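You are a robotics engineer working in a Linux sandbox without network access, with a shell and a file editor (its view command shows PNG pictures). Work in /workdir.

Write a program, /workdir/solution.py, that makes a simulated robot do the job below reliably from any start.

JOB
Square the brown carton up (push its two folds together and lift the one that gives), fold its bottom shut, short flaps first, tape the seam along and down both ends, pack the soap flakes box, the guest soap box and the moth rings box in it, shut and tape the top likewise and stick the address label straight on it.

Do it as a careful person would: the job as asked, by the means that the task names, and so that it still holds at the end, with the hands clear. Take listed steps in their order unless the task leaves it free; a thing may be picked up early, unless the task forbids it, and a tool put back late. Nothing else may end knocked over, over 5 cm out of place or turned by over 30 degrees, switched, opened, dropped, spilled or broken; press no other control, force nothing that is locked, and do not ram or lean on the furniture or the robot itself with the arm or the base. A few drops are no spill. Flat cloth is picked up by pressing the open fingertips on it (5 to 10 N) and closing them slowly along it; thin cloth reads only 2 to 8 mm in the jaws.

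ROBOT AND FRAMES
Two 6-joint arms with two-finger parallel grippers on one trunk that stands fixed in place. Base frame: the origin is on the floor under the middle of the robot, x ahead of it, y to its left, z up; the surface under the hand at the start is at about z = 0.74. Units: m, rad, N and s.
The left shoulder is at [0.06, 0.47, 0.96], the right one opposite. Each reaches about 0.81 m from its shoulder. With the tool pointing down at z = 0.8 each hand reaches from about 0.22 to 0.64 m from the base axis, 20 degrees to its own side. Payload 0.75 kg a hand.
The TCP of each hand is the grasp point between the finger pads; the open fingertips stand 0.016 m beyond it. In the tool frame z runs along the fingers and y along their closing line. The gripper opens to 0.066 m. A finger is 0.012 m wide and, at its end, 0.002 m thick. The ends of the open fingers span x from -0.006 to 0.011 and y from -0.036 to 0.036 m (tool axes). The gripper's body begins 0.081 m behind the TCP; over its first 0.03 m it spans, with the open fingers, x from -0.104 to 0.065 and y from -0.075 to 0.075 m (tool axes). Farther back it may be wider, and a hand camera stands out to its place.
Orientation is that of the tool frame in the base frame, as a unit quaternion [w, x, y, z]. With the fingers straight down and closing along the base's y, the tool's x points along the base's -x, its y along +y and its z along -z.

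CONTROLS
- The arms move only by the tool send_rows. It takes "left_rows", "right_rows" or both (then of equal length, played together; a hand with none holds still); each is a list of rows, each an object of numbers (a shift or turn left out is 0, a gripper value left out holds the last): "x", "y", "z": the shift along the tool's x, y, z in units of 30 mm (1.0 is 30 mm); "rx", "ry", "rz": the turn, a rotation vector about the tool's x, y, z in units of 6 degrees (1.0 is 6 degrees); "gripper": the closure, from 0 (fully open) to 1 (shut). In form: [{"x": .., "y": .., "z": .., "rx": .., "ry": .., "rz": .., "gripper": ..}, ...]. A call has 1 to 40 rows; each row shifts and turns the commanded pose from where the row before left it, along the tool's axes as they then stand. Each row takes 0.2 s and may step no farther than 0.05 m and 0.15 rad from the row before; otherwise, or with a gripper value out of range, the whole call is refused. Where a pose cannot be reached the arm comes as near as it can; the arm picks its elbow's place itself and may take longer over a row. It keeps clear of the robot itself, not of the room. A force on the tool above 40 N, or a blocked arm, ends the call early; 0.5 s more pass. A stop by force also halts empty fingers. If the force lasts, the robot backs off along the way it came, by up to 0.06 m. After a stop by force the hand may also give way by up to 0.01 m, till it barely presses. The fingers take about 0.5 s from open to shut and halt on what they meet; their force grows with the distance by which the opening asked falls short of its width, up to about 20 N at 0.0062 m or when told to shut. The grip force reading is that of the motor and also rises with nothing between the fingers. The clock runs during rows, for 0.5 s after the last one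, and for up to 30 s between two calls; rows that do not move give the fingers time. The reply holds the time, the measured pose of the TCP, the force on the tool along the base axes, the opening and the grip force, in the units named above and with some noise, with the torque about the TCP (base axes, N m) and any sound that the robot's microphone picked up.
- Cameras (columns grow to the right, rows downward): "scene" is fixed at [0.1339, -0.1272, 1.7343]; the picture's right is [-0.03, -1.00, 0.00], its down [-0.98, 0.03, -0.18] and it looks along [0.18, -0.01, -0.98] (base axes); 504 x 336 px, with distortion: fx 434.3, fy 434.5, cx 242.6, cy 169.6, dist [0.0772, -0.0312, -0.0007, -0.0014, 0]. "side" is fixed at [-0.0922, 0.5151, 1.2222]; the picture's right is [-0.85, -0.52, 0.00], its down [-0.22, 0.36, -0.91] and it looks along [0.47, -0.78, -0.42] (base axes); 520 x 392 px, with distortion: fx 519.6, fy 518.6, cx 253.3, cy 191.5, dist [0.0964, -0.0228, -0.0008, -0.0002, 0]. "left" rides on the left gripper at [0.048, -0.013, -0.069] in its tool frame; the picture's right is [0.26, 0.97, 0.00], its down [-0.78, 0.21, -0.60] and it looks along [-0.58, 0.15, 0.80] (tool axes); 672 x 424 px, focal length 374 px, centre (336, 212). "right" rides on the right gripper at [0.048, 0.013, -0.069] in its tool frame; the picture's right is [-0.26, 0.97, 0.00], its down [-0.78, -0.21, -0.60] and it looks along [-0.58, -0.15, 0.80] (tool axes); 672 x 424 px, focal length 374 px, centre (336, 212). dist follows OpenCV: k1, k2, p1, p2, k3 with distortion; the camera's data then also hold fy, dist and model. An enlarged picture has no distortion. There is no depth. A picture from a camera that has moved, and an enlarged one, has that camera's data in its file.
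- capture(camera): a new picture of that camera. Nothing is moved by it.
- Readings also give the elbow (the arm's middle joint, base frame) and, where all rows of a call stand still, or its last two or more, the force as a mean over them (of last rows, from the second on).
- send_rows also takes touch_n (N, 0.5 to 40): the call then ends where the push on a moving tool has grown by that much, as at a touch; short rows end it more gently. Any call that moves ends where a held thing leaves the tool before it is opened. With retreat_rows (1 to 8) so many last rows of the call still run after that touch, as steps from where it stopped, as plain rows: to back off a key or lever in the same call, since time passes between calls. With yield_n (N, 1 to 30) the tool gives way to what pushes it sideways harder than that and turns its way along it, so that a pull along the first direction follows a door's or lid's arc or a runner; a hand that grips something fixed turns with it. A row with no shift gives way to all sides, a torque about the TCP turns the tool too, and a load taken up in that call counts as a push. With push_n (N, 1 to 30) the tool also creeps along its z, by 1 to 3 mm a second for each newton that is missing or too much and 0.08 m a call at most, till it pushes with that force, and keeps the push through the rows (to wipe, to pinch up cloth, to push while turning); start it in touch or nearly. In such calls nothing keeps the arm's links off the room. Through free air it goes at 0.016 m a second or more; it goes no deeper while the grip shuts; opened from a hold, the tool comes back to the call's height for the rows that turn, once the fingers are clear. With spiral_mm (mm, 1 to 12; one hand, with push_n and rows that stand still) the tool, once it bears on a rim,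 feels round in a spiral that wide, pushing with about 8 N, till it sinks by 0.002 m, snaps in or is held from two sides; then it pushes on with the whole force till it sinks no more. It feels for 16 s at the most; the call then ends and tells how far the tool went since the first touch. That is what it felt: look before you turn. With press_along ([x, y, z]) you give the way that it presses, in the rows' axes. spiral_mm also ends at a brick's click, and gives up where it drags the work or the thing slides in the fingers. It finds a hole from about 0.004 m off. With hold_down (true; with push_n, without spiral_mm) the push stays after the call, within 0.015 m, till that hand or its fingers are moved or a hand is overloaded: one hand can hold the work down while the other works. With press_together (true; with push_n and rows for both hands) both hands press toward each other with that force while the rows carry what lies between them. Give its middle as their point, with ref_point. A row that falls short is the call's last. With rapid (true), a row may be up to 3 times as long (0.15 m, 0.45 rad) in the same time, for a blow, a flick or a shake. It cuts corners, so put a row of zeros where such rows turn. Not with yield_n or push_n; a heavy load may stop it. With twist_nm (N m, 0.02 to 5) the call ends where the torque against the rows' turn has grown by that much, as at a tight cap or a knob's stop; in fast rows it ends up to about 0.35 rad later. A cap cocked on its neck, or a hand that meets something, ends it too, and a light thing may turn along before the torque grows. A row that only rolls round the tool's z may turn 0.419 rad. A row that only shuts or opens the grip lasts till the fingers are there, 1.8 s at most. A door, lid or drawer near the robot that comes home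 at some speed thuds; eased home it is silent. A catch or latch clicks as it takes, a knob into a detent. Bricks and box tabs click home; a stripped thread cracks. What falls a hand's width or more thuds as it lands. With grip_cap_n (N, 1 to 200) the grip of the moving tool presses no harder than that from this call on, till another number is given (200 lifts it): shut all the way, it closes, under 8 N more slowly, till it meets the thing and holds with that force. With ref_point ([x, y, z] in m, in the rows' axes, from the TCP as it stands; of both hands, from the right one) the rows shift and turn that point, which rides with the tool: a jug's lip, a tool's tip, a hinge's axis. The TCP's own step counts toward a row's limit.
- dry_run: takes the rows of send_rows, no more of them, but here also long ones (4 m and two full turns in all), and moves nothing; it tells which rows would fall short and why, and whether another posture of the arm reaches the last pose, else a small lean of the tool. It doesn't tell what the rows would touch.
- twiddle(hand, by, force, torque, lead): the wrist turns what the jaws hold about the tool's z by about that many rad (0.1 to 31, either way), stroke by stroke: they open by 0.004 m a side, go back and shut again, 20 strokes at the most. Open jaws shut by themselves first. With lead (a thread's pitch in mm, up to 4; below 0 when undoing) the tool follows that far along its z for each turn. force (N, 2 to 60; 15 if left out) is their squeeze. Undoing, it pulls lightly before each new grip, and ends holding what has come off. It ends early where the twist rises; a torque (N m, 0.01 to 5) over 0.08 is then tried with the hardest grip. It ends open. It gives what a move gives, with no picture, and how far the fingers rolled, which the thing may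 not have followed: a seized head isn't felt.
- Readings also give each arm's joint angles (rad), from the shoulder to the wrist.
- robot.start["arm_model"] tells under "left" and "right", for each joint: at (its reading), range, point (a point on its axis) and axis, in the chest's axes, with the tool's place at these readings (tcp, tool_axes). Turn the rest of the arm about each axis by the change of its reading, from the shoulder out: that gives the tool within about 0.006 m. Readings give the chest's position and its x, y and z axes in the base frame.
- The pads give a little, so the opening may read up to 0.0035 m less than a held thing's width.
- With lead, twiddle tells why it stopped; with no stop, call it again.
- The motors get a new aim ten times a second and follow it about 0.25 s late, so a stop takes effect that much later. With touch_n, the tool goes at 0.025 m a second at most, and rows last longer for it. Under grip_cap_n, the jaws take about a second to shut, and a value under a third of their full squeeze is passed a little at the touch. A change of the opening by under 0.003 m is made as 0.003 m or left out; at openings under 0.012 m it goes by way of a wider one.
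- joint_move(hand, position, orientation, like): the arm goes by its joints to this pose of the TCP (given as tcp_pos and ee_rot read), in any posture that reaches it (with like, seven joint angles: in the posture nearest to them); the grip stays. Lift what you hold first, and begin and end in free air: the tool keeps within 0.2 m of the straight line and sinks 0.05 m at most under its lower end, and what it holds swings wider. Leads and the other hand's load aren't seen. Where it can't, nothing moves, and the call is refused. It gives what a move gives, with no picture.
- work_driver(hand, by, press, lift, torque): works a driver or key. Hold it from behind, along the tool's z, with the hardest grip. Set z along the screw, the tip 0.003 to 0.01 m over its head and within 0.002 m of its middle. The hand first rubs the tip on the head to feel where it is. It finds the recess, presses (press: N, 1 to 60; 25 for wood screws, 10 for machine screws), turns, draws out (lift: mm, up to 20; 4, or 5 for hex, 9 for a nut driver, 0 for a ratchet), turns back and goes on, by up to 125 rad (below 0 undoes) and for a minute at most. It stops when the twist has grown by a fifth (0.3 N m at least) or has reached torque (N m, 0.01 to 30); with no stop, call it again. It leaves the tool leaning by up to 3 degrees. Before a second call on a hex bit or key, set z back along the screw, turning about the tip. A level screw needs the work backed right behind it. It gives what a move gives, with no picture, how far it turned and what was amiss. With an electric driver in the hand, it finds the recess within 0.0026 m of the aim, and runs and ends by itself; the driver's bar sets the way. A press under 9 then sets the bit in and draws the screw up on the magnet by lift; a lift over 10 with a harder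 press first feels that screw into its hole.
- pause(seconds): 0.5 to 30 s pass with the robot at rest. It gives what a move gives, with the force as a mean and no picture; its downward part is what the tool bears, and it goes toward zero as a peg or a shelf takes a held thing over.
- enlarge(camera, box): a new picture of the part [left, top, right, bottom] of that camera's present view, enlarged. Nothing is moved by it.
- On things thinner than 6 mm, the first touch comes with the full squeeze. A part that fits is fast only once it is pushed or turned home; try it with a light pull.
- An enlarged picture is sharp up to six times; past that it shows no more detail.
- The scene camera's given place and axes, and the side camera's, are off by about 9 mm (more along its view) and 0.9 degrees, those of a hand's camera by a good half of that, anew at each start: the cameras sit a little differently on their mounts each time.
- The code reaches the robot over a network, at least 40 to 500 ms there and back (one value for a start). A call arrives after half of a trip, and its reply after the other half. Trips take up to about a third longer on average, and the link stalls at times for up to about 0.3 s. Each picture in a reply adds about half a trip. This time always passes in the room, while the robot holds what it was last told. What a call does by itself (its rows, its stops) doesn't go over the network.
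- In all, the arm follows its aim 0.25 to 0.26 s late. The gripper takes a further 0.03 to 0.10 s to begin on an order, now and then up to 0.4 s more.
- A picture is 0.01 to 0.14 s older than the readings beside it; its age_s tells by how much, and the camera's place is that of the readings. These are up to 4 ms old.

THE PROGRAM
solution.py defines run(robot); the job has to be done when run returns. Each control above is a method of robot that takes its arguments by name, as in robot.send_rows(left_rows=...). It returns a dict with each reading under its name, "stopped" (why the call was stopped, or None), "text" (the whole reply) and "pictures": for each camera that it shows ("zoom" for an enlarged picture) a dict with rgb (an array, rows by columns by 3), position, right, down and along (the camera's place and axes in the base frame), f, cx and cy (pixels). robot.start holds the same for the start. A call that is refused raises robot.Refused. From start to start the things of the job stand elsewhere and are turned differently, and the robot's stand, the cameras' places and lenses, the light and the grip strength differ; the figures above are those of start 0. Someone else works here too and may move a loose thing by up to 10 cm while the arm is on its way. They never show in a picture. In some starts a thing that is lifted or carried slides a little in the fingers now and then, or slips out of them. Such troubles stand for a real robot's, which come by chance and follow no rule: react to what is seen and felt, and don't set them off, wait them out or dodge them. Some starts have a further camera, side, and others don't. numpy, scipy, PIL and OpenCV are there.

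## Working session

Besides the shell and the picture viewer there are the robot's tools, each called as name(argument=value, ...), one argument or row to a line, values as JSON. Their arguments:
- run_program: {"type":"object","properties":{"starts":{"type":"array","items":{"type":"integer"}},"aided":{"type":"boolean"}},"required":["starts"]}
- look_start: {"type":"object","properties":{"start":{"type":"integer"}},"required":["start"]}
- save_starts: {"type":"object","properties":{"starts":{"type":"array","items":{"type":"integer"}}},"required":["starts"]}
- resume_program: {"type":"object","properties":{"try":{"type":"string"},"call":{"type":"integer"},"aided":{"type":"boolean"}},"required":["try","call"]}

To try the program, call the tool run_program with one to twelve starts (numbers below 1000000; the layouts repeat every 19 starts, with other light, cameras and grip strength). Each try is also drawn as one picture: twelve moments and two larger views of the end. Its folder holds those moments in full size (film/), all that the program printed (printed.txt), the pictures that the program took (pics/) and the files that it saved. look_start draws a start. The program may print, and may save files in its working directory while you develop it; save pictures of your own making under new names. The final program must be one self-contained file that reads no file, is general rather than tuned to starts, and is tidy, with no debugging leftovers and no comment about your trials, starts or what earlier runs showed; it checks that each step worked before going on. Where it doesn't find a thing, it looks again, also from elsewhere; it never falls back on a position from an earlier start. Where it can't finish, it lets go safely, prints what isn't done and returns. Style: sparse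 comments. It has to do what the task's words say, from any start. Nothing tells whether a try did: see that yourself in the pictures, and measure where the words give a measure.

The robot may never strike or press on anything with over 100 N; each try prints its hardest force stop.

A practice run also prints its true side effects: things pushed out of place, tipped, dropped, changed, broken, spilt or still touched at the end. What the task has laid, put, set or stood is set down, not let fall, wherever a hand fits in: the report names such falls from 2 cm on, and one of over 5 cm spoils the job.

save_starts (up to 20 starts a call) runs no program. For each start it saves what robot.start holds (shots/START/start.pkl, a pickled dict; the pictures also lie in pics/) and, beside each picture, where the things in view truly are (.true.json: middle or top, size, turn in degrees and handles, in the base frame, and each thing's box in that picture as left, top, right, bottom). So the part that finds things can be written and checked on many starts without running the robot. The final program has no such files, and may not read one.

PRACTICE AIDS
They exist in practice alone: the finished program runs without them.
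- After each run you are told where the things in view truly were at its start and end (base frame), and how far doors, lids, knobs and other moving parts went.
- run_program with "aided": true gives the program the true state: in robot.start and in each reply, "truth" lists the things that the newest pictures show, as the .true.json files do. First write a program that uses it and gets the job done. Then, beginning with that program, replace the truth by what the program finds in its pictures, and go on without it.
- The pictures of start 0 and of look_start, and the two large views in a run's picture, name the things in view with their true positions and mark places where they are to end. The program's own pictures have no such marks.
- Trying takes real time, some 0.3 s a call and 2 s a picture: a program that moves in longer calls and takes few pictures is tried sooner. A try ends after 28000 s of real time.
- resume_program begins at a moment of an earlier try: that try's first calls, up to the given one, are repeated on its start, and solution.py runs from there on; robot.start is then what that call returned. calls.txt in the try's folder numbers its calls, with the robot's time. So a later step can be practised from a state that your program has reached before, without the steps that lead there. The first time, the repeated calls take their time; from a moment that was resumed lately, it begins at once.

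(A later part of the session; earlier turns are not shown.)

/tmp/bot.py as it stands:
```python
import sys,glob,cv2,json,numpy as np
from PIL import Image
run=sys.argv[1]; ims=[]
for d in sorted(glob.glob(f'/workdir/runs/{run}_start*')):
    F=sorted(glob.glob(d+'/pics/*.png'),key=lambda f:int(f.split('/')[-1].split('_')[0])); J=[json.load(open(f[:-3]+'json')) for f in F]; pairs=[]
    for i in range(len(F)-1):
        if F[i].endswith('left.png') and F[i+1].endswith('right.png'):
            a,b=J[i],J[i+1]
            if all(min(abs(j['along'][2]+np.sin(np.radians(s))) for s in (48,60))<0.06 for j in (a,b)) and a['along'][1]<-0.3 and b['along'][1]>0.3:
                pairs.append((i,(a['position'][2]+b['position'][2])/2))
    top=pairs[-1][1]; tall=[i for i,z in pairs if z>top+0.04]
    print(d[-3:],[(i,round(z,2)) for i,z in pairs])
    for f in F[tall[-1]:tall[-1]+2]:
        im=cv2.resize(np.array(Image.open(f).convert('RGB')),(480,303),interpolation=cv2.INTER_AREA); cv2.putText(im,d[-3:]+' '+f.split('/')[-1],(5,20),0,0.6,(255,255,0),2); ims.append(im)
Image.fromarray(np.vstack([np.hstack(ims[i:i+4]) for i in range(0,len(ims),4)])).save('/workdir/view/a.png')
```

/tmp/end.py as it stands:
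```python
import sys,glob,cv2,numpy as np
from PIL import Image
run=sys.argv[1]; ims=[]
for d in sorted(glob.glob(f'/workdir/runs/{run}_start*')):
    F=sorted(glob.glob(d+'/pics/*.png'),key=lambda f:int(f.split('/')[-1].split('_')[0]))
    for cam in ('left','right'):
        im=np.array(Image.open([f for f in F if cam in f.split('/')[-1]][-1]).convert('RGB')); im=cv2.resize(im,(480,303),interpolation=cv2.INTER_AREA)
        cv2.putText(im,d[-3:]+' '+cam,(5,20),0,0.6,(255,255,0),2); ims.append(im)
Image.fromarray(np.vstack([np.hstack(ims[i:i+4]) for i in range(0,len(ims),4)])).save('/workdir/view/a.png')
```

run_program(
  starts=[163,164,165,166,167,168,169,170,172,174],
)

```text
start 163: the program ran to its end; ended at 2013 s after 1251 calls; force stops 0; side effects: none; picture: runs/132_start163/film.png
truly, at the start (base frame, m): soap flakes box middle [0.45, 0.187, 0.77], turned -127.0 degrees; brown carton inside top [0.426, 0.011, 0.818], turned -83.0 degrees; guest soap box middle [0.391, 0.293, 0.76], turned 154.0 degrees; moth rings box middle [0.321, 0.185, 0.771], turned -93.0 degrees; address label middle [0.608, 0.225, 0.815], turned -94.0 degrees; label feeder middle [0.634, 0.224, 0.777], turned -94.0 degrees; brown carton front bottom flap middle [0.382, 0.006, 0.742], turned to 0.0 degrees (shut 90.0, open 0.0); brown carton left bottom flap middle [0.383, 0.036, 0.748], turned to 0.0 degrees (shut 90.0, open 0.0); brown carton back bottom flap middle [0.4, -0.143, 0.751], turned to 0.0 degrees (shut 90.0, open 0.0); brown carton right bottom flap middle [0.407, -0.172, 0.744], turned to -0.0 degrees (shut 90.0, open 0.0); brown carton left wall middle [0.465, 0.046, 0.748], turned to 2.0 degrees (shut 90.0, open 0.0); brown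 carton back wall middle [0.486, -0.133, 0.751], turned to 178.0 degrees (shut 90.0, open 0.0); brown carton left top flap middle [0.547, 0.056, 0.748], turned to 0.0 degrees (shut 90.0, open 0.0); brown carton right wall middle [0.489, -0.163, 0.744], turned to 2.0 degrees (shut 90.0, open 0.0); brown carton front top flap middle [0.554, 0.026, 0.742], turned to 0.0 degrees (shut 90.0, open 0.0); brown carton back top flap middle [0.572, -0.123, 0.751], turned to 0.0 degrees (shut 90.0, open 0.0)
truly, at the end (base frame, m): brown carton middle [0.437, -0.156, 0.79], turned -92.0 degrees; soap flakes box middle [0.37, -0.194, 0.777], turned -91.0 degrees; brown carton inside top [0.36, -0.154, 0.748], turned -92.0 degrees; guest soap box middle [0.334, -0.119, 0.767], turned 89.0 degrees; moth rings box middle [0.403, -0.123, 0.778], turned -90.0 degrees; address label middle [0.327, -0.146, 0.84], turned 178.0 degrees
truly, parts that move: brown carton front bottom flap turns from 90 (shut) to 0 (open) degrees: 0 at the start, -6.6 to 90.3 on the way, 90 at the end; brown carton left bottom flap turns from 90 (shut) to 0 (open) degrees: 0 at the start, 0 to 90 on the way, 89.7 at the end; brown carton back bottom flap turns from 90 (shut) to 0 (open) degrees: 0 at the start, -4.7 to 90.3 on the way, 90 at the end; brown carton right bottom flap turns from 90 (shut) to 0 (open) degrees: -0 at the start, -0 to 93.9 on the way, 89.7 at the end; brown carton left wall turns from 90 (shut) to 0 (open) degrees: 2 at the start, 2 to 90.1 on the way, 88.4 at the end; brown carton back wall turns from 90 (shut) to 0 (open) degrees: 178 at the start, 90 to 178 on the way, 91.6 at the end; brown carton left top flap turns from 90 (shut) to 0 (open) degrees: 0 at the start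, -55 to 90 on the way, 89.9 at the end; brown carton right wall turns from 90 (shut) to 0 (open) degrees: 2 at the start, 2 to 90.1 on the way, 88.4 at the end
Try 1 of 10: the carton has moved.
Try 2 of 10: no room for the right hand to work.
Try 3 of 10: the tape does not hold the flaps.
Try 4 of 10: the carton has moved.
Try 5 of 10: the tape does not hold the flaps.
Try 1 of 10: the soap flakes box is not in the hand.
The carton is packed, taped and labelled.

start 164: the program ran to its end; ended at 1502 s after 805 calls; force stops 0; side effects: none; picture: runs/132_start164/film.png
truly, at the start (base frame, m): brown carton middle [0.477, -0.179, 0.742], turned -82.0 degrees; soap flakes box middle [0.41, 0.114, 0.77], turned -94.0 degrees; brown carton inside top [0.435, -0.185, 0.818], turned -82.0 degrees; guest soap box middle [0.448, 0.23, 0.76], turned -92.0 degrees; moth rings box middle [0.322, 0.153, 0.771], turned -96.0 degrees; address label middle [0.553, 0.154, 0.815], turned -76.0 degrees; brown carton left bottom flap middle [0.391, -0.161, 0.748], turned to 0.0 degrees (shut 90.0, open 0.0); brown carton front bottom flap middle [0.391, -0.192, 0.742], turned to 0.0 degrees (shut 90.0, open 0.0); brown carton left wall middle [0.472, -0.15, 0.748], turned to 2.0 degrees (shut 90.0, open 0.0); brown carton left top flap middle [0.554, -0.138, 0.748], turned to 0.0 degrees (shut 90.0, open 0.0); brown carton back bottom flap middle [0.413, -0.34, 0.751], turned to 0.0 degrees (shut 90.0, open 0.0); brown carton front top flap middle [0.562, -0.167, 0.742], turned to 0.0 degrees (shut 90.0, open 0.0); brown carton back wall middle [0.498, -0.328, 0.751], turned to 178.0 degrees (shut 90.0, open 0.0); brown carton right bottom flap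 middle [0.421, -0.369, 0.744], turned to -0.0 degrees (shut 90.0, open 0.0); brown carton right wall middle [0.502, -0.358, 0.744], turned to 2.0 degrees (shut 90.0, open 0.0); brown carton back top flap middle [0.584, -0.316, 0.751], turned to 0.0 degrees (shut 90.0, open 0.0)
truly, at the end (base frame, m): brown carton middle [0.441, -0.151, 0.79], turned -91.0 degrees; soap flakes box middle [0.374, -0.189, 0.777], turned -90.0 degrees; brown carton inside top [0.364, -0.15, 0.748], turned -91.0 degrees; guest soap box middle [0.338, -0.116, 0.767], turned -91.0 degrees; moth rings box middle [0.406, -0.124, 0.778], turned 90.0 degrees; address label middle [0.336, -0.146, 0.84], turned 179.0 degrees
truly, parts that move: brown carton left bottom flap turns from 90 (shut) to 0 (open) degrees: 0 at the start, 0 to 94.3 on the way, 89.7 at the end; brown carton front bottom flap turns from 90 (shut) to 0 (open) degrees: 0 at the start, -6.4 to 90.4 on the way, 90 at the end; brown carton left wall turns from 90 (shut) to 0 (open) degrees: 2 at the start, 2 to 92.7 on the way, 89.4 at the end; brown carton left top flap turns from 90 (shut) to 0 (open) degrees: 0 at the start, -54.3 to 90 on the way, 89.9 at the end; brown carton back bottom flap turns from 90 (shut) to 0 (open) degrees: 0 at the start, -4 to 90.3 on the way, 90 at the end; brown carton front top flap turns from 90 (shut) to 0 (open) degrees: 0 at the start, -49.9 to 90.3 on the way, 90.2 at the end; brown carton back wall turns from 90 (shut) to 0 (open) degrees: 178 at the start, 87.3 to 178 on the way, 90.6 at the end; brown carton right bottom flap turns from 90 (shut) to 0 (open) degrees: -0 at the start, -0 to 94.5 on the way, 89.7 at the end
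The carton is packed, taped and labelled.

start 165: the program ran to its end; ended at 1850 s after 882 calls; force stops 0; side effects: none; picture: runs/132_start165/film.png
truly, at the start (base frame, m): brown carton middle [0.402, -0.29, 0.742], turned -105.0 degrees; soap flakes box middle [0.413, -0.044, 0.77], turned -66.0 degrees; brown carton inside top [0.362, -0.279, 0.818], turned -105.0 degrees; guest soap box middle [0.41, 0.059, 0.76], turned 78.0 degrees; moth rings box middle [0.275, 0.005, 0.771], turned -74.0 degrees; address label middle [0.549, 0.026, 0.815], turned -94.0 degrees; brown carton back wall middle [0.364, -0.435, 0.751], turned to 178.0 degrees (shut 90.0, open 0.0); brown carton back top flap middle [0.447, -0.457, 0.751], turned to 0.0 degrees (shut 90.0, open 0.0); brown carton back bottom flap middle [0.28, -0.413, 0.751], turned to 0.0 degrees (shut 90.0, open 0.0); brown carton front top flap middle [0.486, -0.312, 0.742], turned to 0.0 degrees (shut 90.0, open 0.0); label feeder middle [0.575, 0.024, 0.777], turned -94.0 degrees; brown carton left top flap middle [0.49, -0.282, 0.748], turned to 0.0 degrees (shut 90.0, open 0.0); brown carton left wall middle [0.41, -0.261, 0.748], turned to 2.0 degrees (shut 90.0, open 0.0); red tape gun middle [0.402, -0.646, 0.769], turned -21.0 degrees; brown carton front bottom flap middle [0.319, -0.268, 0.742], turned to 0.0 degrees (shut 90.0, open 0.0); brown carton left bottom flap middle [0.331, -0.24, 0.748], turned to 0.0 degrees (shut 90.0, open 0.0)
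truly, at the end (base frame, m): brown carton middle [0.434, -0.155, 0.79], turned -92.0 degrees; soap flakes box middle [0.365, -0.198, 0.777], turned -93.0 degrees; brown carton inside top [0.358, -0.151, 0.748], turned -92.0 degrees; guest soap box middle [0.33, -0.12, 0.767], turned 87.0 degrees; moth rings box middle [0.4, -0.129, 0.778], turned -92.0 degrees; address label middle [0.325, -0.151, 0.84], turned 177.0 degrees; red tape gun middle [0.4, -0.65, 0.769], turned -22.0 degrees
truly, parts that move: brown carton back wall turns from 90 (shut) to 0 (open) degrees: 178 at the start, 87.2 to 178 on the way, 92.6 at the end; brown carton back top flap turns from 90 (shut) to 0 (open) degrees: 0 at the start, -45.9 to 90.4 on the way, 90.2 at the end; brown carton back bottom flap turns from 90 (shut) to 0 (open) degrees: 0 at the start, -4.5 to 90.3 on the way, 90 at the end; brown carton front top flap turns from 90 (shut) to 0 (open) degrees: 0 at the start, -46.4 to 90.3 on the way, 90.2 at the end; brown carton left top flap turns from 90 (shut) to 0 (open) degrees: 0 at the start, -55.6 to 93.1 on the way, 89.9 at the end; brown carton left wall turns from 90 (shut) to 0 (open) degrees: 2 at the start, 2 to 92.8 on the way, 87.4 at the end; brown carton front bottom flap turns from 90 (shut) to 0 (open) degrees: 0 at the start, -5.2 to 90.4 on the way, 90 at the end; brown carton left bottom flap turns from 90 (shut) to 0 (open) degrees: 0 at the start, 0 to 92.5 on the way, 89.7 at the end
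Try 1 of 10: the soap flakes box has moved.
The carton is packed, taped and labelled.

start 166: the program ran to its end; ended at 1675 s after 798 calls; force stops 0; side effects: none; picture: runs/132_start166/film.png
truly, at the start (base frame, m): brown carton middle [0.402, -0.058, 0.742], turned -70.0 degrees; soap flakes box middle [0.449, 0.158, 0.77], turned -108.0 degrees; brown carton inside top [0.363, -0.072, 0.818], turned -70.0 degrees; guest soap box middle [0.413, 0.255, 0.76], turned -88.0 degrees; moth rings box middle [0.32, 0.122, 0.771], turned -101.0 degrees; address label middle [0.552, 0.153, 0.815], turned -93.0 degrees; brown carton left bottom flap middle [0.314, -0.058, 0.748], turned to 0.0 degrees (shut 90.0, open 0.0); brown carton front bottom flap middle [0.321, -0.087, 0.742], turned to 0.0 degrees (shut 90.0, open 0.0); brown carton left wall middle [0.392, -0.029, 0.748], turned to 2.0 degrees (shut 90.0, open 0.0); brown carton back bottom flap middle [0.373, -0.228, 0.751], turned to 0.0 degrees (shut 90.0, open 0.0); brown carton left top flap middle [0.469, -0.001, 0.748], turned to 0.0 degrees (shut 90.0, open 0.0); brown carton back wall middle [0.454, -0.198, 0.751], turned to 178.0 degrees (shut 90.0, open 0.0); brown carton right bottom flap middle [0.387, -0.255, 0.744], turned to -0.0 degrees (shut 90.0, open 0.0); brown carton front top flap middle [0.483, -0.028, 0.742], turned to 0.0 degrees (shut 90.0, open 0.0); brown carton right wall middle [0.464, -0.227, 0.744], turned to 2.0 degrees (shut 90.0, open 0.0); label feeder middle [0.578, 0.152, 0.777], turned -93.0 degrees
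truly, at the end (base frame, m): brown carton middle [0.43, -0.152, 0.79], turned -89.0 degrees; soap flakes box middle [0.365, -0.197, 0.777], turned -88.0 degrees; brown carton inside top [0.353, -0.154, 0.748], turned -89.0 degrees; guest soap box middle [0.324, -0.121, 0.767], turned -88.0 degrees; moth rings box middle [0.393, -0.12, 0.778], turned 91.0 degrees; address label middle [0.324, -0.15, 0.84], turned -179.0 degrees
truly, parts that move: brown carton left bottom flap turns from 90 (shut) to 0 (open) degrees: 0 at the start, 0 to 91 on the way, 89.7 at the end; brown carton front bottom flap turns from 90 (shut) to 0 (open) degrees: 0 at the start, -5.2 to 90.3 on the way, 90 at the end; brown carton left wall turns from 90 (shut) to 0 (open) degrees: 2 at the start, 2 to 91.7 on the way, 89.4 at the end; brown carton back bottom flap turns from 90 (shut) to 0 (open) degrees: 0 at the start, -5.2 to 90.3 on the way, 90 at the end; brown carton left top flap turns from 90 (shut) to 0 (open) degrees: 0 at the start, -54.5 to 90 on the way, 89.9 at the end; brown carton back wall turns from 90 (shut) to 0 (open) degrees: 178 at the start, 88.3 to 178 on the way, 90.6 at the end; brown carton right bottom flap turns from 90 (shut) to 0 (open) degrees: -0 at the start, -0 to 94.3 on the way, 89.7 at the end; brown carton front top flap turns from 90 (shut) to 0 (open) degrees: 0 at the start, -44 to 90.3 on the way, 90.2 at the end
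The carton is packed, taped and labelled.

start 167: the program ran to its end; ended at 1410 s after 806 calls; force stops 0; side effects: none; picture: runs/132_start167/film.png
truly, at the start (base frame, m): brown carton middle [0.433, -0.082, 0.742], turned -91.0 degrees; soap flakes box middle [0.406, 0.098, 0.77], turned -177.0 degrees; brown carton inside top [0.391, -0.082, 0.818], turned -91.0 degrees; guest soap box middle [0.454, 0.224, 0.76], turned -83.0 degrees; moth rings box middle [0.334, 0.135, 0.771], turned -84.0 degrees; address label middle [0.548, 0.181, 0.815], turned -94.0 degrees; brown carton back bottom flap middle [0.345, -0.231, 0.751], turned to 0.0 degrees (shut 90.0, open 0.0); brown carton back wall middle [0.431, -0.232, 0.751], turned to 178.0 degrees (shut 90.0, open 0.0); brown carton right bottom flap middle [0.349, -0.262, 0.744], turned to -0.0 degrees (shut 90.0, open 0.0); brown carton right wall middle [0.431, -0.263, 0.744], turned to 2.0 degrees (shut 90.0, open 0.0); brown carton front bottom flap middle [0.346, -0.081, 0.742], turned to 0.0 degrees (shut 90.0, open 0.0); brown carton left bottom flap middle [0.351, -0.051, 0.748], turned to 0.0 degrees (shut 90.0, open 0.0); brown carton left wall middle [0.433, -0.052, 0.748], turned to 2.0 degrees (shut 90.0, open 0.0); brown carton back top flap middle [0.518, -0.233, 0.751], turned to 0.0 degrees (shut 90.0, open 0.0); brown carton right top flap middle [0.513, -0.263, 0.744], turned to -0.0 degrees (shut 90.0, open 0.0); brown carton front top flap middle [0.519, -0.083, 0.742], turned to 0.0 degrees (shut 90.0, open 0.0)
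truly, at the end (base frame, m): brown carton middle [0.429, -0.161, 0.79], turned -92.0 degrees; soap flakes box middle [0.361, -0.2, 0.777], turned 88.0 degrees; brown carton inside top [0.353, -0.158, 0.748], turned -92.0 degrees; guest soap box middle [0.326, -0.121, 0.767], turned -92.0 degrees; moth rings box middle [0.397, -0.125, 0.778], turned 179.0 degrees; address label middle [0.322, -0.152, 0.84], turned 177.0 degrees
truly, parts that move: brown carton back bottom flap turns from 90 (shut) to 0 (open) degrees: 0 at the start, -5.6 to 90.3 on the way, 90 at the end; brown carton back wall turns from 90 (shut) to 0 (open) degrees: 178 at the start, 89 to 178 on the way, 90.4 at the end; brown carton right bottom flap turns from 90 (shut) to 0 (open) degrees: -0 at the start, -0 to 95.2 on the way, 89.7 at the end; brown carton right wall turns from 90 (shut) to 0 (open) degrees: 2 at the start, 2 to 91.1 on the way, 89.6 at the end; brown carton front bottom flap turns from 90 (shut) to 0 (open) degrees: 0 at the start, -6.9 to 90.3 on the way, 90 at the end; brown carton left bottom flap turns from 90 (shut) to 0 (open) degrees: 0 at the start, 0 to 90 on the way, 89.7 at the end; brown carton left wall turns from 90 (shut) to 0 (open) degrees: 2 at the start, 2 to 91.1 on the way, 89.6 at the end; brown carton back top flap turns from 90 (shut) to 0 (open) degrees: 0 at the start, -44.1 to 90.3 on the way, 90.2 at the end
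The carton is packed, taped and labelled.

start 168: the program ran to its end; ended at 1493 s after 800 calls; force stops 0; side effects: none; picture: runs/132_start168/film.png
truly, at the start (base frame, m): soap flakes box middle [0.405, 0.045, 0.77], turned -86.0 degrees; brown carton inside top [0.3, -0.154, 0.818], turned -62.0 degrees; guest soap box middle [0.361, 0.152, 0.76], turned -41.0 degrees; moth rings box middle [0.307, 0.061, 0.771], turned -90.0 degrees; address label middle [0.524, 0.064, 0.815], turned -90.0 degrees; brown carton back wall middle [0.407, -0.267, 0.751], turned to 178.0 degrees (shut 90.0, open 0.0); brown carton back top flap middle [0.483, -0.227, 0.751], turned to 0.0 degrees (shut 90.0, open 0.0); brown carton right wall middle [0.421, -0.294, 0.744], turned to 2.0 degrees (shut 90.0, open 0.0); brown carton back bottom flap middle [0.33, -0.307, 0.751], turned to 0.0 degrees (shut 90.0, open 0.0); brown carton left wall middle [0.324, -0.107, 0.748], turned to 2.0 degrees (shut 90.0, open 0.0); brown carton right top flap middle [0.494, -0.256, 0.744], turned to -0.0 degrees (shut 90.0, open 0.0); brown carton front top flap middle [0.414, -0.094, 0.742], turned to 0.0 degrees (shut 90.0, open 0.0); brown carton left top flap middle [0.397, -0.069, 0.748], turned to 0.0 degrees (shut 90.0, open 0.0); brown carton right bottom flap middle [0.348, -0.332, 0.744], turned to -0.0 degrees (shut 90.0, open 0.0); brown carton front bottom flap middle [0.261, -0.174, 0.742], turned to 0.0 degrees (shut 90.0, open 0.0); brown carton left bottom flap middle [0.251, -0.145, 0.748], turned to 0.0 degrees (shut 90.0, open 0.0)
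truly, at the end (base frame, m): brown carton middle [0.43, -0.152, 0.79], turned -92.0 degrees; soap flakes box middle [0.363, -0.191, 0.777], turned -92.0 degrees; brown carton inside top [0.354, -0.149, 0.748], turned -92.0 degrees; guest soap box middle [0.328, -0.112, 0.767], turned -92.0 degrees; moth rings box middle [0.398, -0.117, 0.778], turned 178.0 degrees; address label middle [0.324, -0.142, 0.84], turned 178.0 degrees
truly, parts that move: brown carton back wall turns from 90 (shut) to 0 (open) degrees: 178 at the start, 89.8 to 178 on the way, 90.4 at the end; brown carton back top flap turns from 90 (shut) to 0 (open) degrees: 0 at the start, -46.8 to 90.3 on the way, 90.3 at the end; brown carton right wall turns from 90 (shut) to 0 (open) degrees: 2 at the start, 2 to 90.2 on the way, 89.6 at the end; brown carton back bottom flap turns from 90 (shut) to 0 (open) degrees: 0 at the start, -5.1 to 90.3 on the way, 90 at the end; brown carton left wall turns from 90 (shut) to 0 (open) degrees: 2 at the start, 2 to 90.2 on the way, 89.6 at the end; brown carton right top flap turns from 90 (shut) to 0 (open) degrees: -0 at the start, -53.7 to 94.7 on the way, 90 at the end; brown carton front top flap turns from 90 (shut) to 0 (open) degrees: 0 at the start, -49.3 to 90.3 on the way, 90.2 at the end; brown carton left top flap turns from 90 (shut) to 0 (open) degrees: 0 at the start, -53.5 to 90 on the way, 89.9 at the end
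The carton is packed, taped and labelled.

start 169: the program ran to its end; ended at 1596 s after 793 calls; force stops 0; side effects: none; picture: runs/132_start169/film.png
truly, at the start (base frame, m): brown carton middle [0.341, -0.102, 0.742], turned -102.0 degrees; soap flakes box middle [0.35, 0.148, 0.77], turned -5.0 degrees; brown carton inside top [0.299, -0.094, 0.818], turned -102.0 degrees; guest soap box middle [0.362, 0.255, 0.76], turned -18.0 degrees; moth rings box middle [0.226, 0.187, 0.771], turned -10.0 degrees; address label middle [0.471, 0.153, 0.815], turned -75.0 degrees; brown carton left wall middle [0.347, -0.073, 0.748], turned to 2.0 degrees (shut 90.0, open 0.0); brown carton left bottom flap middle [0.266, -0.056, 0.748], turned to 0.0 degrees (shut 90.0, open 0.0); brown carton left top flap middle [0.428, -0.089, 0.748], turned to 0.0 degrees (shut 90.0, open 0.0); brown carton front bottom flap middle [0.256, -0.085, 0.742], turned to 0.0 degrees (shut 90.0, open 0.0); brown carton front top flap middle [0.425, -0.119, 0.742], turned to 0.0 degrees (shut 90.0, open 0.0); brown carton back wall middle [0.311, -0.249, 0.751], turned to 178.0 degrees (shut 90.0, open 0.0); brown carton back bottom flap middle [0.226, -0.232, 0.751], turned to 0.0 degrees (shut 90.0, open 0.0); brown carton back top flap middle [0.395, -0.266, 0.751], turned to 0.0 degrees (shut 90.0, open 0.0); carton leaflet middle [0.61, -0.166, 0.873], turned -89.0 degrees; label feeder middle [0.496, 0.159, 0.777], turned -75.0 degrees
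truly, at the end (base frame, m): brown carton middle [0.441, -0.159, 0.79], turned -92.0 degrees; soap flakes box middle [0.375, -0.196, 0.777], turned 88.0 degrees; brown carton inside top [0.365, -0.156, 0.748], turned -92.0 degrees; guest soap box middle [0.34, -0.119, 0.767], turned -92.0 degrees; moth rings box middle [0.41, -0.124, 0.778], turned -91.0 degrees; address label middle [0.333, -0.149, 0.84], turned 179.0 degrees; red tape gun middle [0.386, -0.508, 0.769], turned -23.0 degrees
truly, parts that move: brown carton left wall turns from 90 (shut) to 0 (open) degrees: 2 at the start, 2 to 91.3 on the way, 89.5 at the end; brown carton left bottom flap turns from 90 (shut) to 0 (open) degrees: 0 at the start, 0 to 94 on the way, 89.7 at the end; brown carton left top flap turns from 90 (shut) to 0 (open) degrees: 0 at the start, -51.8 to 90 on the way, 89.9 at the end; brown carton front bottom flap turns from 90 (shut) to 0 (open) degrees: 0 at the start, -6 to 90.4 on the way, 90 at the end; brown carton front top flap turns from 90 (shut) to 0 (open) degrees: 0 at the start, -48.1 to 90.3 on the way, 90.2 at the end; brown carton back wall turns from 90 (shut) to 0 (open) degrees: 178 at the start, 88.7 to 178 on the way, 90.5 at the end; brown carton back bottom flap turns from 90 (shut) to 0 (open) degrees: 0 at the start, -1.6 to 90.3 on the way, 90 at the end; brown carton back top flap turns from 90 (shut) to 0 (open) degrees: 0 at the start, -48.5 to 90.3 on the way, 90.2 at the end
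The carton is packed, taped and labelled.

start 170: the program ran to its end; ended at 1649 s after 839 calls; force stops 0; side effects: none; picture: runs/132_start170/film.png
truly, at the start (base frame, m): brown carton middle [0.48, -0.065, 0.742], turned -92.0 degrees; soap flakes box middle [0.417, 0.106, 0.77], turned -117.0 degrees; brown carton inside top [0.438, -0.064, 0.818], turned -92.0 degrees; guest soap box middle [0.398, 0.25, 0.76], turned -125.0 degrees; moth rings box middle [0.307, 0.131, 0.771], turned -99.0 degrees; address label middle [0.562, 0.177, 0.815], turned -95.0 degrees; brown carton back bottom flap middle [0.389, -0.212, 0.751], turned to 0.0 degrees (shut 90.0, open 0.0); brown carton front bottom flap middle [0.394, -0.063, 0.742], turned to 0.0 degrees (shut 90.0, open 0.0); brown carton left bottom flap middle [0.399, -0.033, 0.748], turned to 0.0 degrees (shut 90.0, open 0.0); brown carton right bottom flap middle [0.392, -0.243, 0.744], turned to -0.0 degrees (shut 90.0, open 0.0); brown carton back wall middle [0.475, -0.215, 0.751], turned to 178.0 degrees (shut 90.0, open 0.0); brown carton left wall middle [0.481, -0.035, 0.748], turned to 2.0 degrees (shut 90.0, open 0.0); brown carton right wall middle [0.474, -0.246, 0.744], turned to 2.0 degrees (shut 90.0, open 0.0); label feeder middle [0.588, 0.175, 0.777], turned -95.0 degrees; brown carton back top flap middle [0.562, -0.218, 0.751], turned to 0.0 degrees (shut 90.0, open 0.0); brown carton left top flap middle [0.564, -0.038, 0.748], turned to 0.0 degrees (shut 90.0, open 0.0)
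truly, at the end (base frame, m): brown carton middle [0.431, -0.146, 0.79], turned -88.0 degrees; soap flakes box middle [0.367, -0.188, 0.777], turned -88.0 degrees; brown carton inside top [0.354, -0.149, 0.748], turned -88.0 degrees; guest soap box middle [0.325, -0.113, 0.767], turned -88.0 degrees; moth rings box middle [0.395, -0.114, 0.778], turned 92.0 degrees; address label middle [0.323, -0.143, 0.84], turned -179.0 degrees; red tape gun middle [0.438, -0.484, 0.769], turned 3.0 degrees
truly, parts that move: brown carton back bottom flap turns from 90 (shut) to 0 (open) degrees: 0 at the start, -5 to 90.3 on the way, 90 at the end; brown carton front bottom flap turns from 90 (shut) to 0 (open) degrees: 0 at the start, -5.2 to 90.4 on the way, 90 at the end; brown carton left bottom flap turns from 90 (shut) to 0 (open) degrees: 0 at the start, 0 to 93.9 on the way, 89.7 at the end; brown carton right bottom flap turns from 90 (shut) to 0 (open) degrees: -0 at the start, -0 to 94.5 on the way, 89.7 at the end; brown carton back wall turns from 90 (shut) to 0 (open) degrees: 178 at the start, 89.1 to 178 on the way, 90.7 at the end; brown carton left wall turns from 90 (shut) to 0 (open) degrees: 2 at the start, 2 to 90.9 on the way, 89.3 at the end; brown carton right wall turns from 90 (shut) to 0 (open) degrees: 2 at the start, 2 to 90.9 on the way, 89.3 at the end; brown carton back top flap turns from 90 (shut) to 0 (open) degrees: 0 at the start, -43.9 to 90.3 on the way, 90.2 at the end
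Try 1 of 10: the soap flakes box is not to be seen.
The carton is packed, taped and labelled.

start 172: the program ran to its end; ended at 2184 s after 1156 calls; force stops 0; side effects: none; picture: runs/132_start172/film.png
truly, at the start (base frame, m): brown carton middle [0.424, -0.168, 0.742], turned -107.0 degrees; soap flakes box middle [0.466, 0.095, 0.77], turned -91.0 degrees; brown carton inside top [0.384, -0.156, 0.818], turned -107.0 degrees; guest soap box middle [0.436, 0.196, 0.76], turned -29.0 degrees; moth rings box middle [0.283, 0.086, 0.771], turned -85.0 degrees; address label middle [0.601, 0.123, 0.815], turned -106.0 degrees; brown carton back top flap middle [0.464, -0.337, 0.751], turned to 0.0 degrees (shut 90.0, open 0.0); brown carton back wall middle [0.381, -0.312, 0.751], turned to 178.0 degrees (shut 90.0, open 0.0); brown carton right top flap middle [0.451, -0.364, 0.744], turned to -0.0 degrees (shut 90.0, open 0.0); brown carton right wall middle [0.372, -0.341, 0.744], turned to 2.0 degrees (shut 90.0, open 0.0); brown carton front top flap middle [0.507, -0.193, 0.742], turned to 0.0 degrees (shut 90.0, open 0.0); brown carton left top flap middle [0.512, -0.163, 0.748], turned to 0.0 degrees (shut 90.0, open 0.0); brown carton back bottom flap middle [0.298, -0.287, 0.751], turned to 0.0 degrees (shut 90.0, open 0.0); brown carton left wall middle [0.433, -0.139, 0.748], turned to 2.0 degrees (shut 90.0, open 0.0); brown carton right bottom flap middle [0.293, -0.317, 0.744], turned to -0.0 degrees (shut 90.0, open 0.0); carton leaflet middle [0.69, -0.188, 0.873], turned -88.0 degrees
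truly, at the end (base frame, m): brown carton middle [0.437, -0.149, 0.79], turned -91.0 degrees; soap flakes box middle [0.371, -0.189, 0.777], turned 89.0 degrees; brown carton inside top [0.36, -0.147, 0.748], turned -91.0 degrees; guest soap box middle [0.331, -0.111, 0.767], turned -91.0 degrees; moth rings box middle [0.402, -0.112, 0.778], turned 179.0 degrees; address label middle [0.33, -0.146, 0.84], turned 179.0 degrees
truly, parts that move: brown carton back top flap turns from 90 (shut) to 0 (open) degrees: 0 at the start, -44.3 to 90.6 on the way, 90.3 at the end; brown carton back wall turns from 90 (shut) to 0 (open) degrees: 178 at the start, 87.5 to 178 on the way, 90.5 at the end; brown carton right top flap turns from 90 (shut) to 0 (open) degrees: -0 at the start, -55.7 to 95.7 on the way, 89.9 at the end; brown carton right wall turns from 90 (shut) to 0 (open) degrees: 2 at the start, 2 to 92.5 on the way, 89.5 at the end; brown carton front top flap turns from 90 (shut) to 0 (open) degrees: 0 at the start, -48.7 to 90.1 on the way, 89.9 at the end; brown carton left top flap turns from 90 (shut) to 0 (open) degrees: 0 at the start, -53.7 to 95.4 on the way, 89.9 at the end; brown carton back bottom flap turns from 90 (shut) to 0 (open) degrees: 0 at the start, -1.9 to 90.1 on the way, 90 at the end; brown carton left wall turns from 90 (shut) to 0 (open) degrees: 2 at the start, 2 to 92.5 on the way, 89.5 at the end
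Try 1 of 10: the right hand was stopped on its way.
Try 2 of 10: no room for the right hand to work.
Try 3 of 10: no room for the right hand to work.
Try 4 of 10: no room for the right hand to work.
Try 5 of 10: no room for the right hand to work.
Try 6 of 10: no room for the right hand to work.
Try 7 of 10: no room for the right hand to work.
The carton is packed, taped and labelled.

start 174: the program ran to its end; ended at 2015 s after 967 calls; force stops 0; side effects: none; picture: runs/132_start174/film.png
truly, at the start (base frame, m): soap flakes box middle [0.317, 0.153, 0.77], turned -96.0 degrees; brown carton inside top [0.272, -0.063, 0.818], turned -81.0 degrees; guest soap box middle [0.281, 0.281, 0.76], turned 80.0 degrees; moth rings box middle [0.222, 0.181, 0.771], turned -79.0 degrees; address label middle [0.473, 0.24, 0.815], turned -116.0 degrees; brown carton left wall middle [0.309, -0.027, 0.748], turned to 2.0 degrees (shut 90.0, open 0.0); brown carton left top flap middle [0.39, -0.014, 0.748], turned to 0.0 degrees (shut 90.0, open 0.0); brown carton front top flap middle [0.399, -0.044, 0.742], turned to 0.0 degrees (shut 90.0, open 0.0); brown carton left bottom flap middle [0.227, -0.04, 0.748], turned to 0.0 degrees (shut 90.0, open 0.0); brown carton front bottom flap middle [0.228, -0.07, 0.742], turned to 0.0 degrees (shut 90.0, open 0.0); brown carton back wall middle [0.336, -0.205, 0.751], turned to 178.0 degrees (shut 90.0, open 0.0); brown carton back top flap middle [0.422, -0.192, 0.751], turned to 0.0 degrees (shut 90.0, open 0.0); brown carton right wall middle [0.341, -0.235, 0.744], turned to 2.0 degrees (shut 90.0, open 0.0); brown carton back bottom flap middle [0.251, -0.218, 0.751], turned to 0.0 degrees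 (shut 90.0, open 0.0); brown carton right top flap middle [0.422, -0.222, 0.744], turned to -0.0 degrees (shut 90.0, open 0.0); label feeder middle [0.496, 0.229, 0.777], turned -116.0 degrees
truly, at the end (base frame, m): brown carton middle [0.431, -0.152, 0.79], turned -90.0 degrees; soap flakes box middle [0.365, -0.189, 0.777], turned 90.0 degrees; brown carton inside top [0.354, -0.151, 0.748], turned -90.0 degrees; guest soap box middle [0.325, -0.115, 0.767], turned 89.0 degrees; moth rings box middle [0.393, -0.118, 0.778], turned 180.0 degrees; address label middle [0.321, -0.143, 0.84], turned 179.0 degrees
truly, parts that move: brown carton left wall turns from 90 (shut) to 0 (open) degrees: 2 at the start, 2 to 94.9 on the way, 89.5 at the end; brown carton left top flap turns from 90 (shut) to 0 (open) degrees: 0 at the start, -53.7 to 90 on the way, 89.9 at the end; brown carton front top flap turns from 90 (shut) to 0 (open) degrees: 0 at the start, -49.5 to 90.3 on the way, 90.1 at the end; brown carton left bottom flap turns from 90 (shut) to 0 (open) degrees: 0 at the start, 0 to 93.6 on the way, 89.7 at the end; brown carton front bottom flap turns from 90 (shut) to 0 (open) degrees: 0 at the start, -6.4 to 90.4 on the way, 90 at the end; brown carton back wall turns from 90 (shut) to 0 (open) degrees: 178 at the start, 85.1 to 178 on the way, 90.5 at the end; brown carton back top flap turns from 90 (shut) to 0 (open) degrees: 0 at the start, -46.3 to 90.3 on the way, 90.2 at the end; brown carton right wall turns from 90 (shut) to 0 (open) degrees: 2 at the start, 2 to 94.9 on the way, 89.5 at the end
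Try 1 of 10: no room for the left hand to work.
Try 2 of 10: the carton is not to be seen.
The carton is packed, taped and labelled.
```

```bash
cd /workdir; python /tmp/end.py 132; cp view/a.png view/tops.png; python /tmp/bot.py 132 | cut -c1-200
```

```text
163 [(58, 0.87), (95, 1.14), (152, 1.21), (200, 1.2), (216, 1.21), (256, 1.2), (281, 1.13), (318, 1.08), (321, 1.08), (358, 1.07), (392, 1.07), (409, 1.07), (412, 1.07)]
164 [(97, 1.13), (187, 1.07), (222, 1.07), (241, 1.07), (244, 1.07)]
165 [(99, 1.14), (134, 1.13), (171, 1.08), (216, 1.07), (251, 1.07), (270, 1.07), (273, 1.07)]
166 [(90, 1.14), (126, 1.13), (182, 1.07), (220, 1.07), (240, 1.07), (243, 1.07)]
167 [(90, 1.14), (124, 1.13), (182, 1.07), (217, 1.07), (236, 1.07), (239, 1.07)]
168 [(94, 1.13), (130, 1.13), (185, 1.07), (219, 1.07), (238, 1.07), (241, 1.07)]
169 [(94, 1.14), (127, 1.13), (182, 1.07), (214, 1.07), (233, 1.07), (236, 1.07)]
170 [(51, 1.02), (74, 0.88), (77, 0.88), (109, 1.13), (146, 1.13), (203, 1.07), (234, 1.07), (254, 1.07), (257, 1.07)]Traceback (most recent call last):
  File "/tmp/bot.py", line 11, in <module>
    top=pairs[-1][1]; tall=[i for i,z in pairs if z>top+0.04]
        ~~~~~^^^^
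IndexError: list index out of range
```

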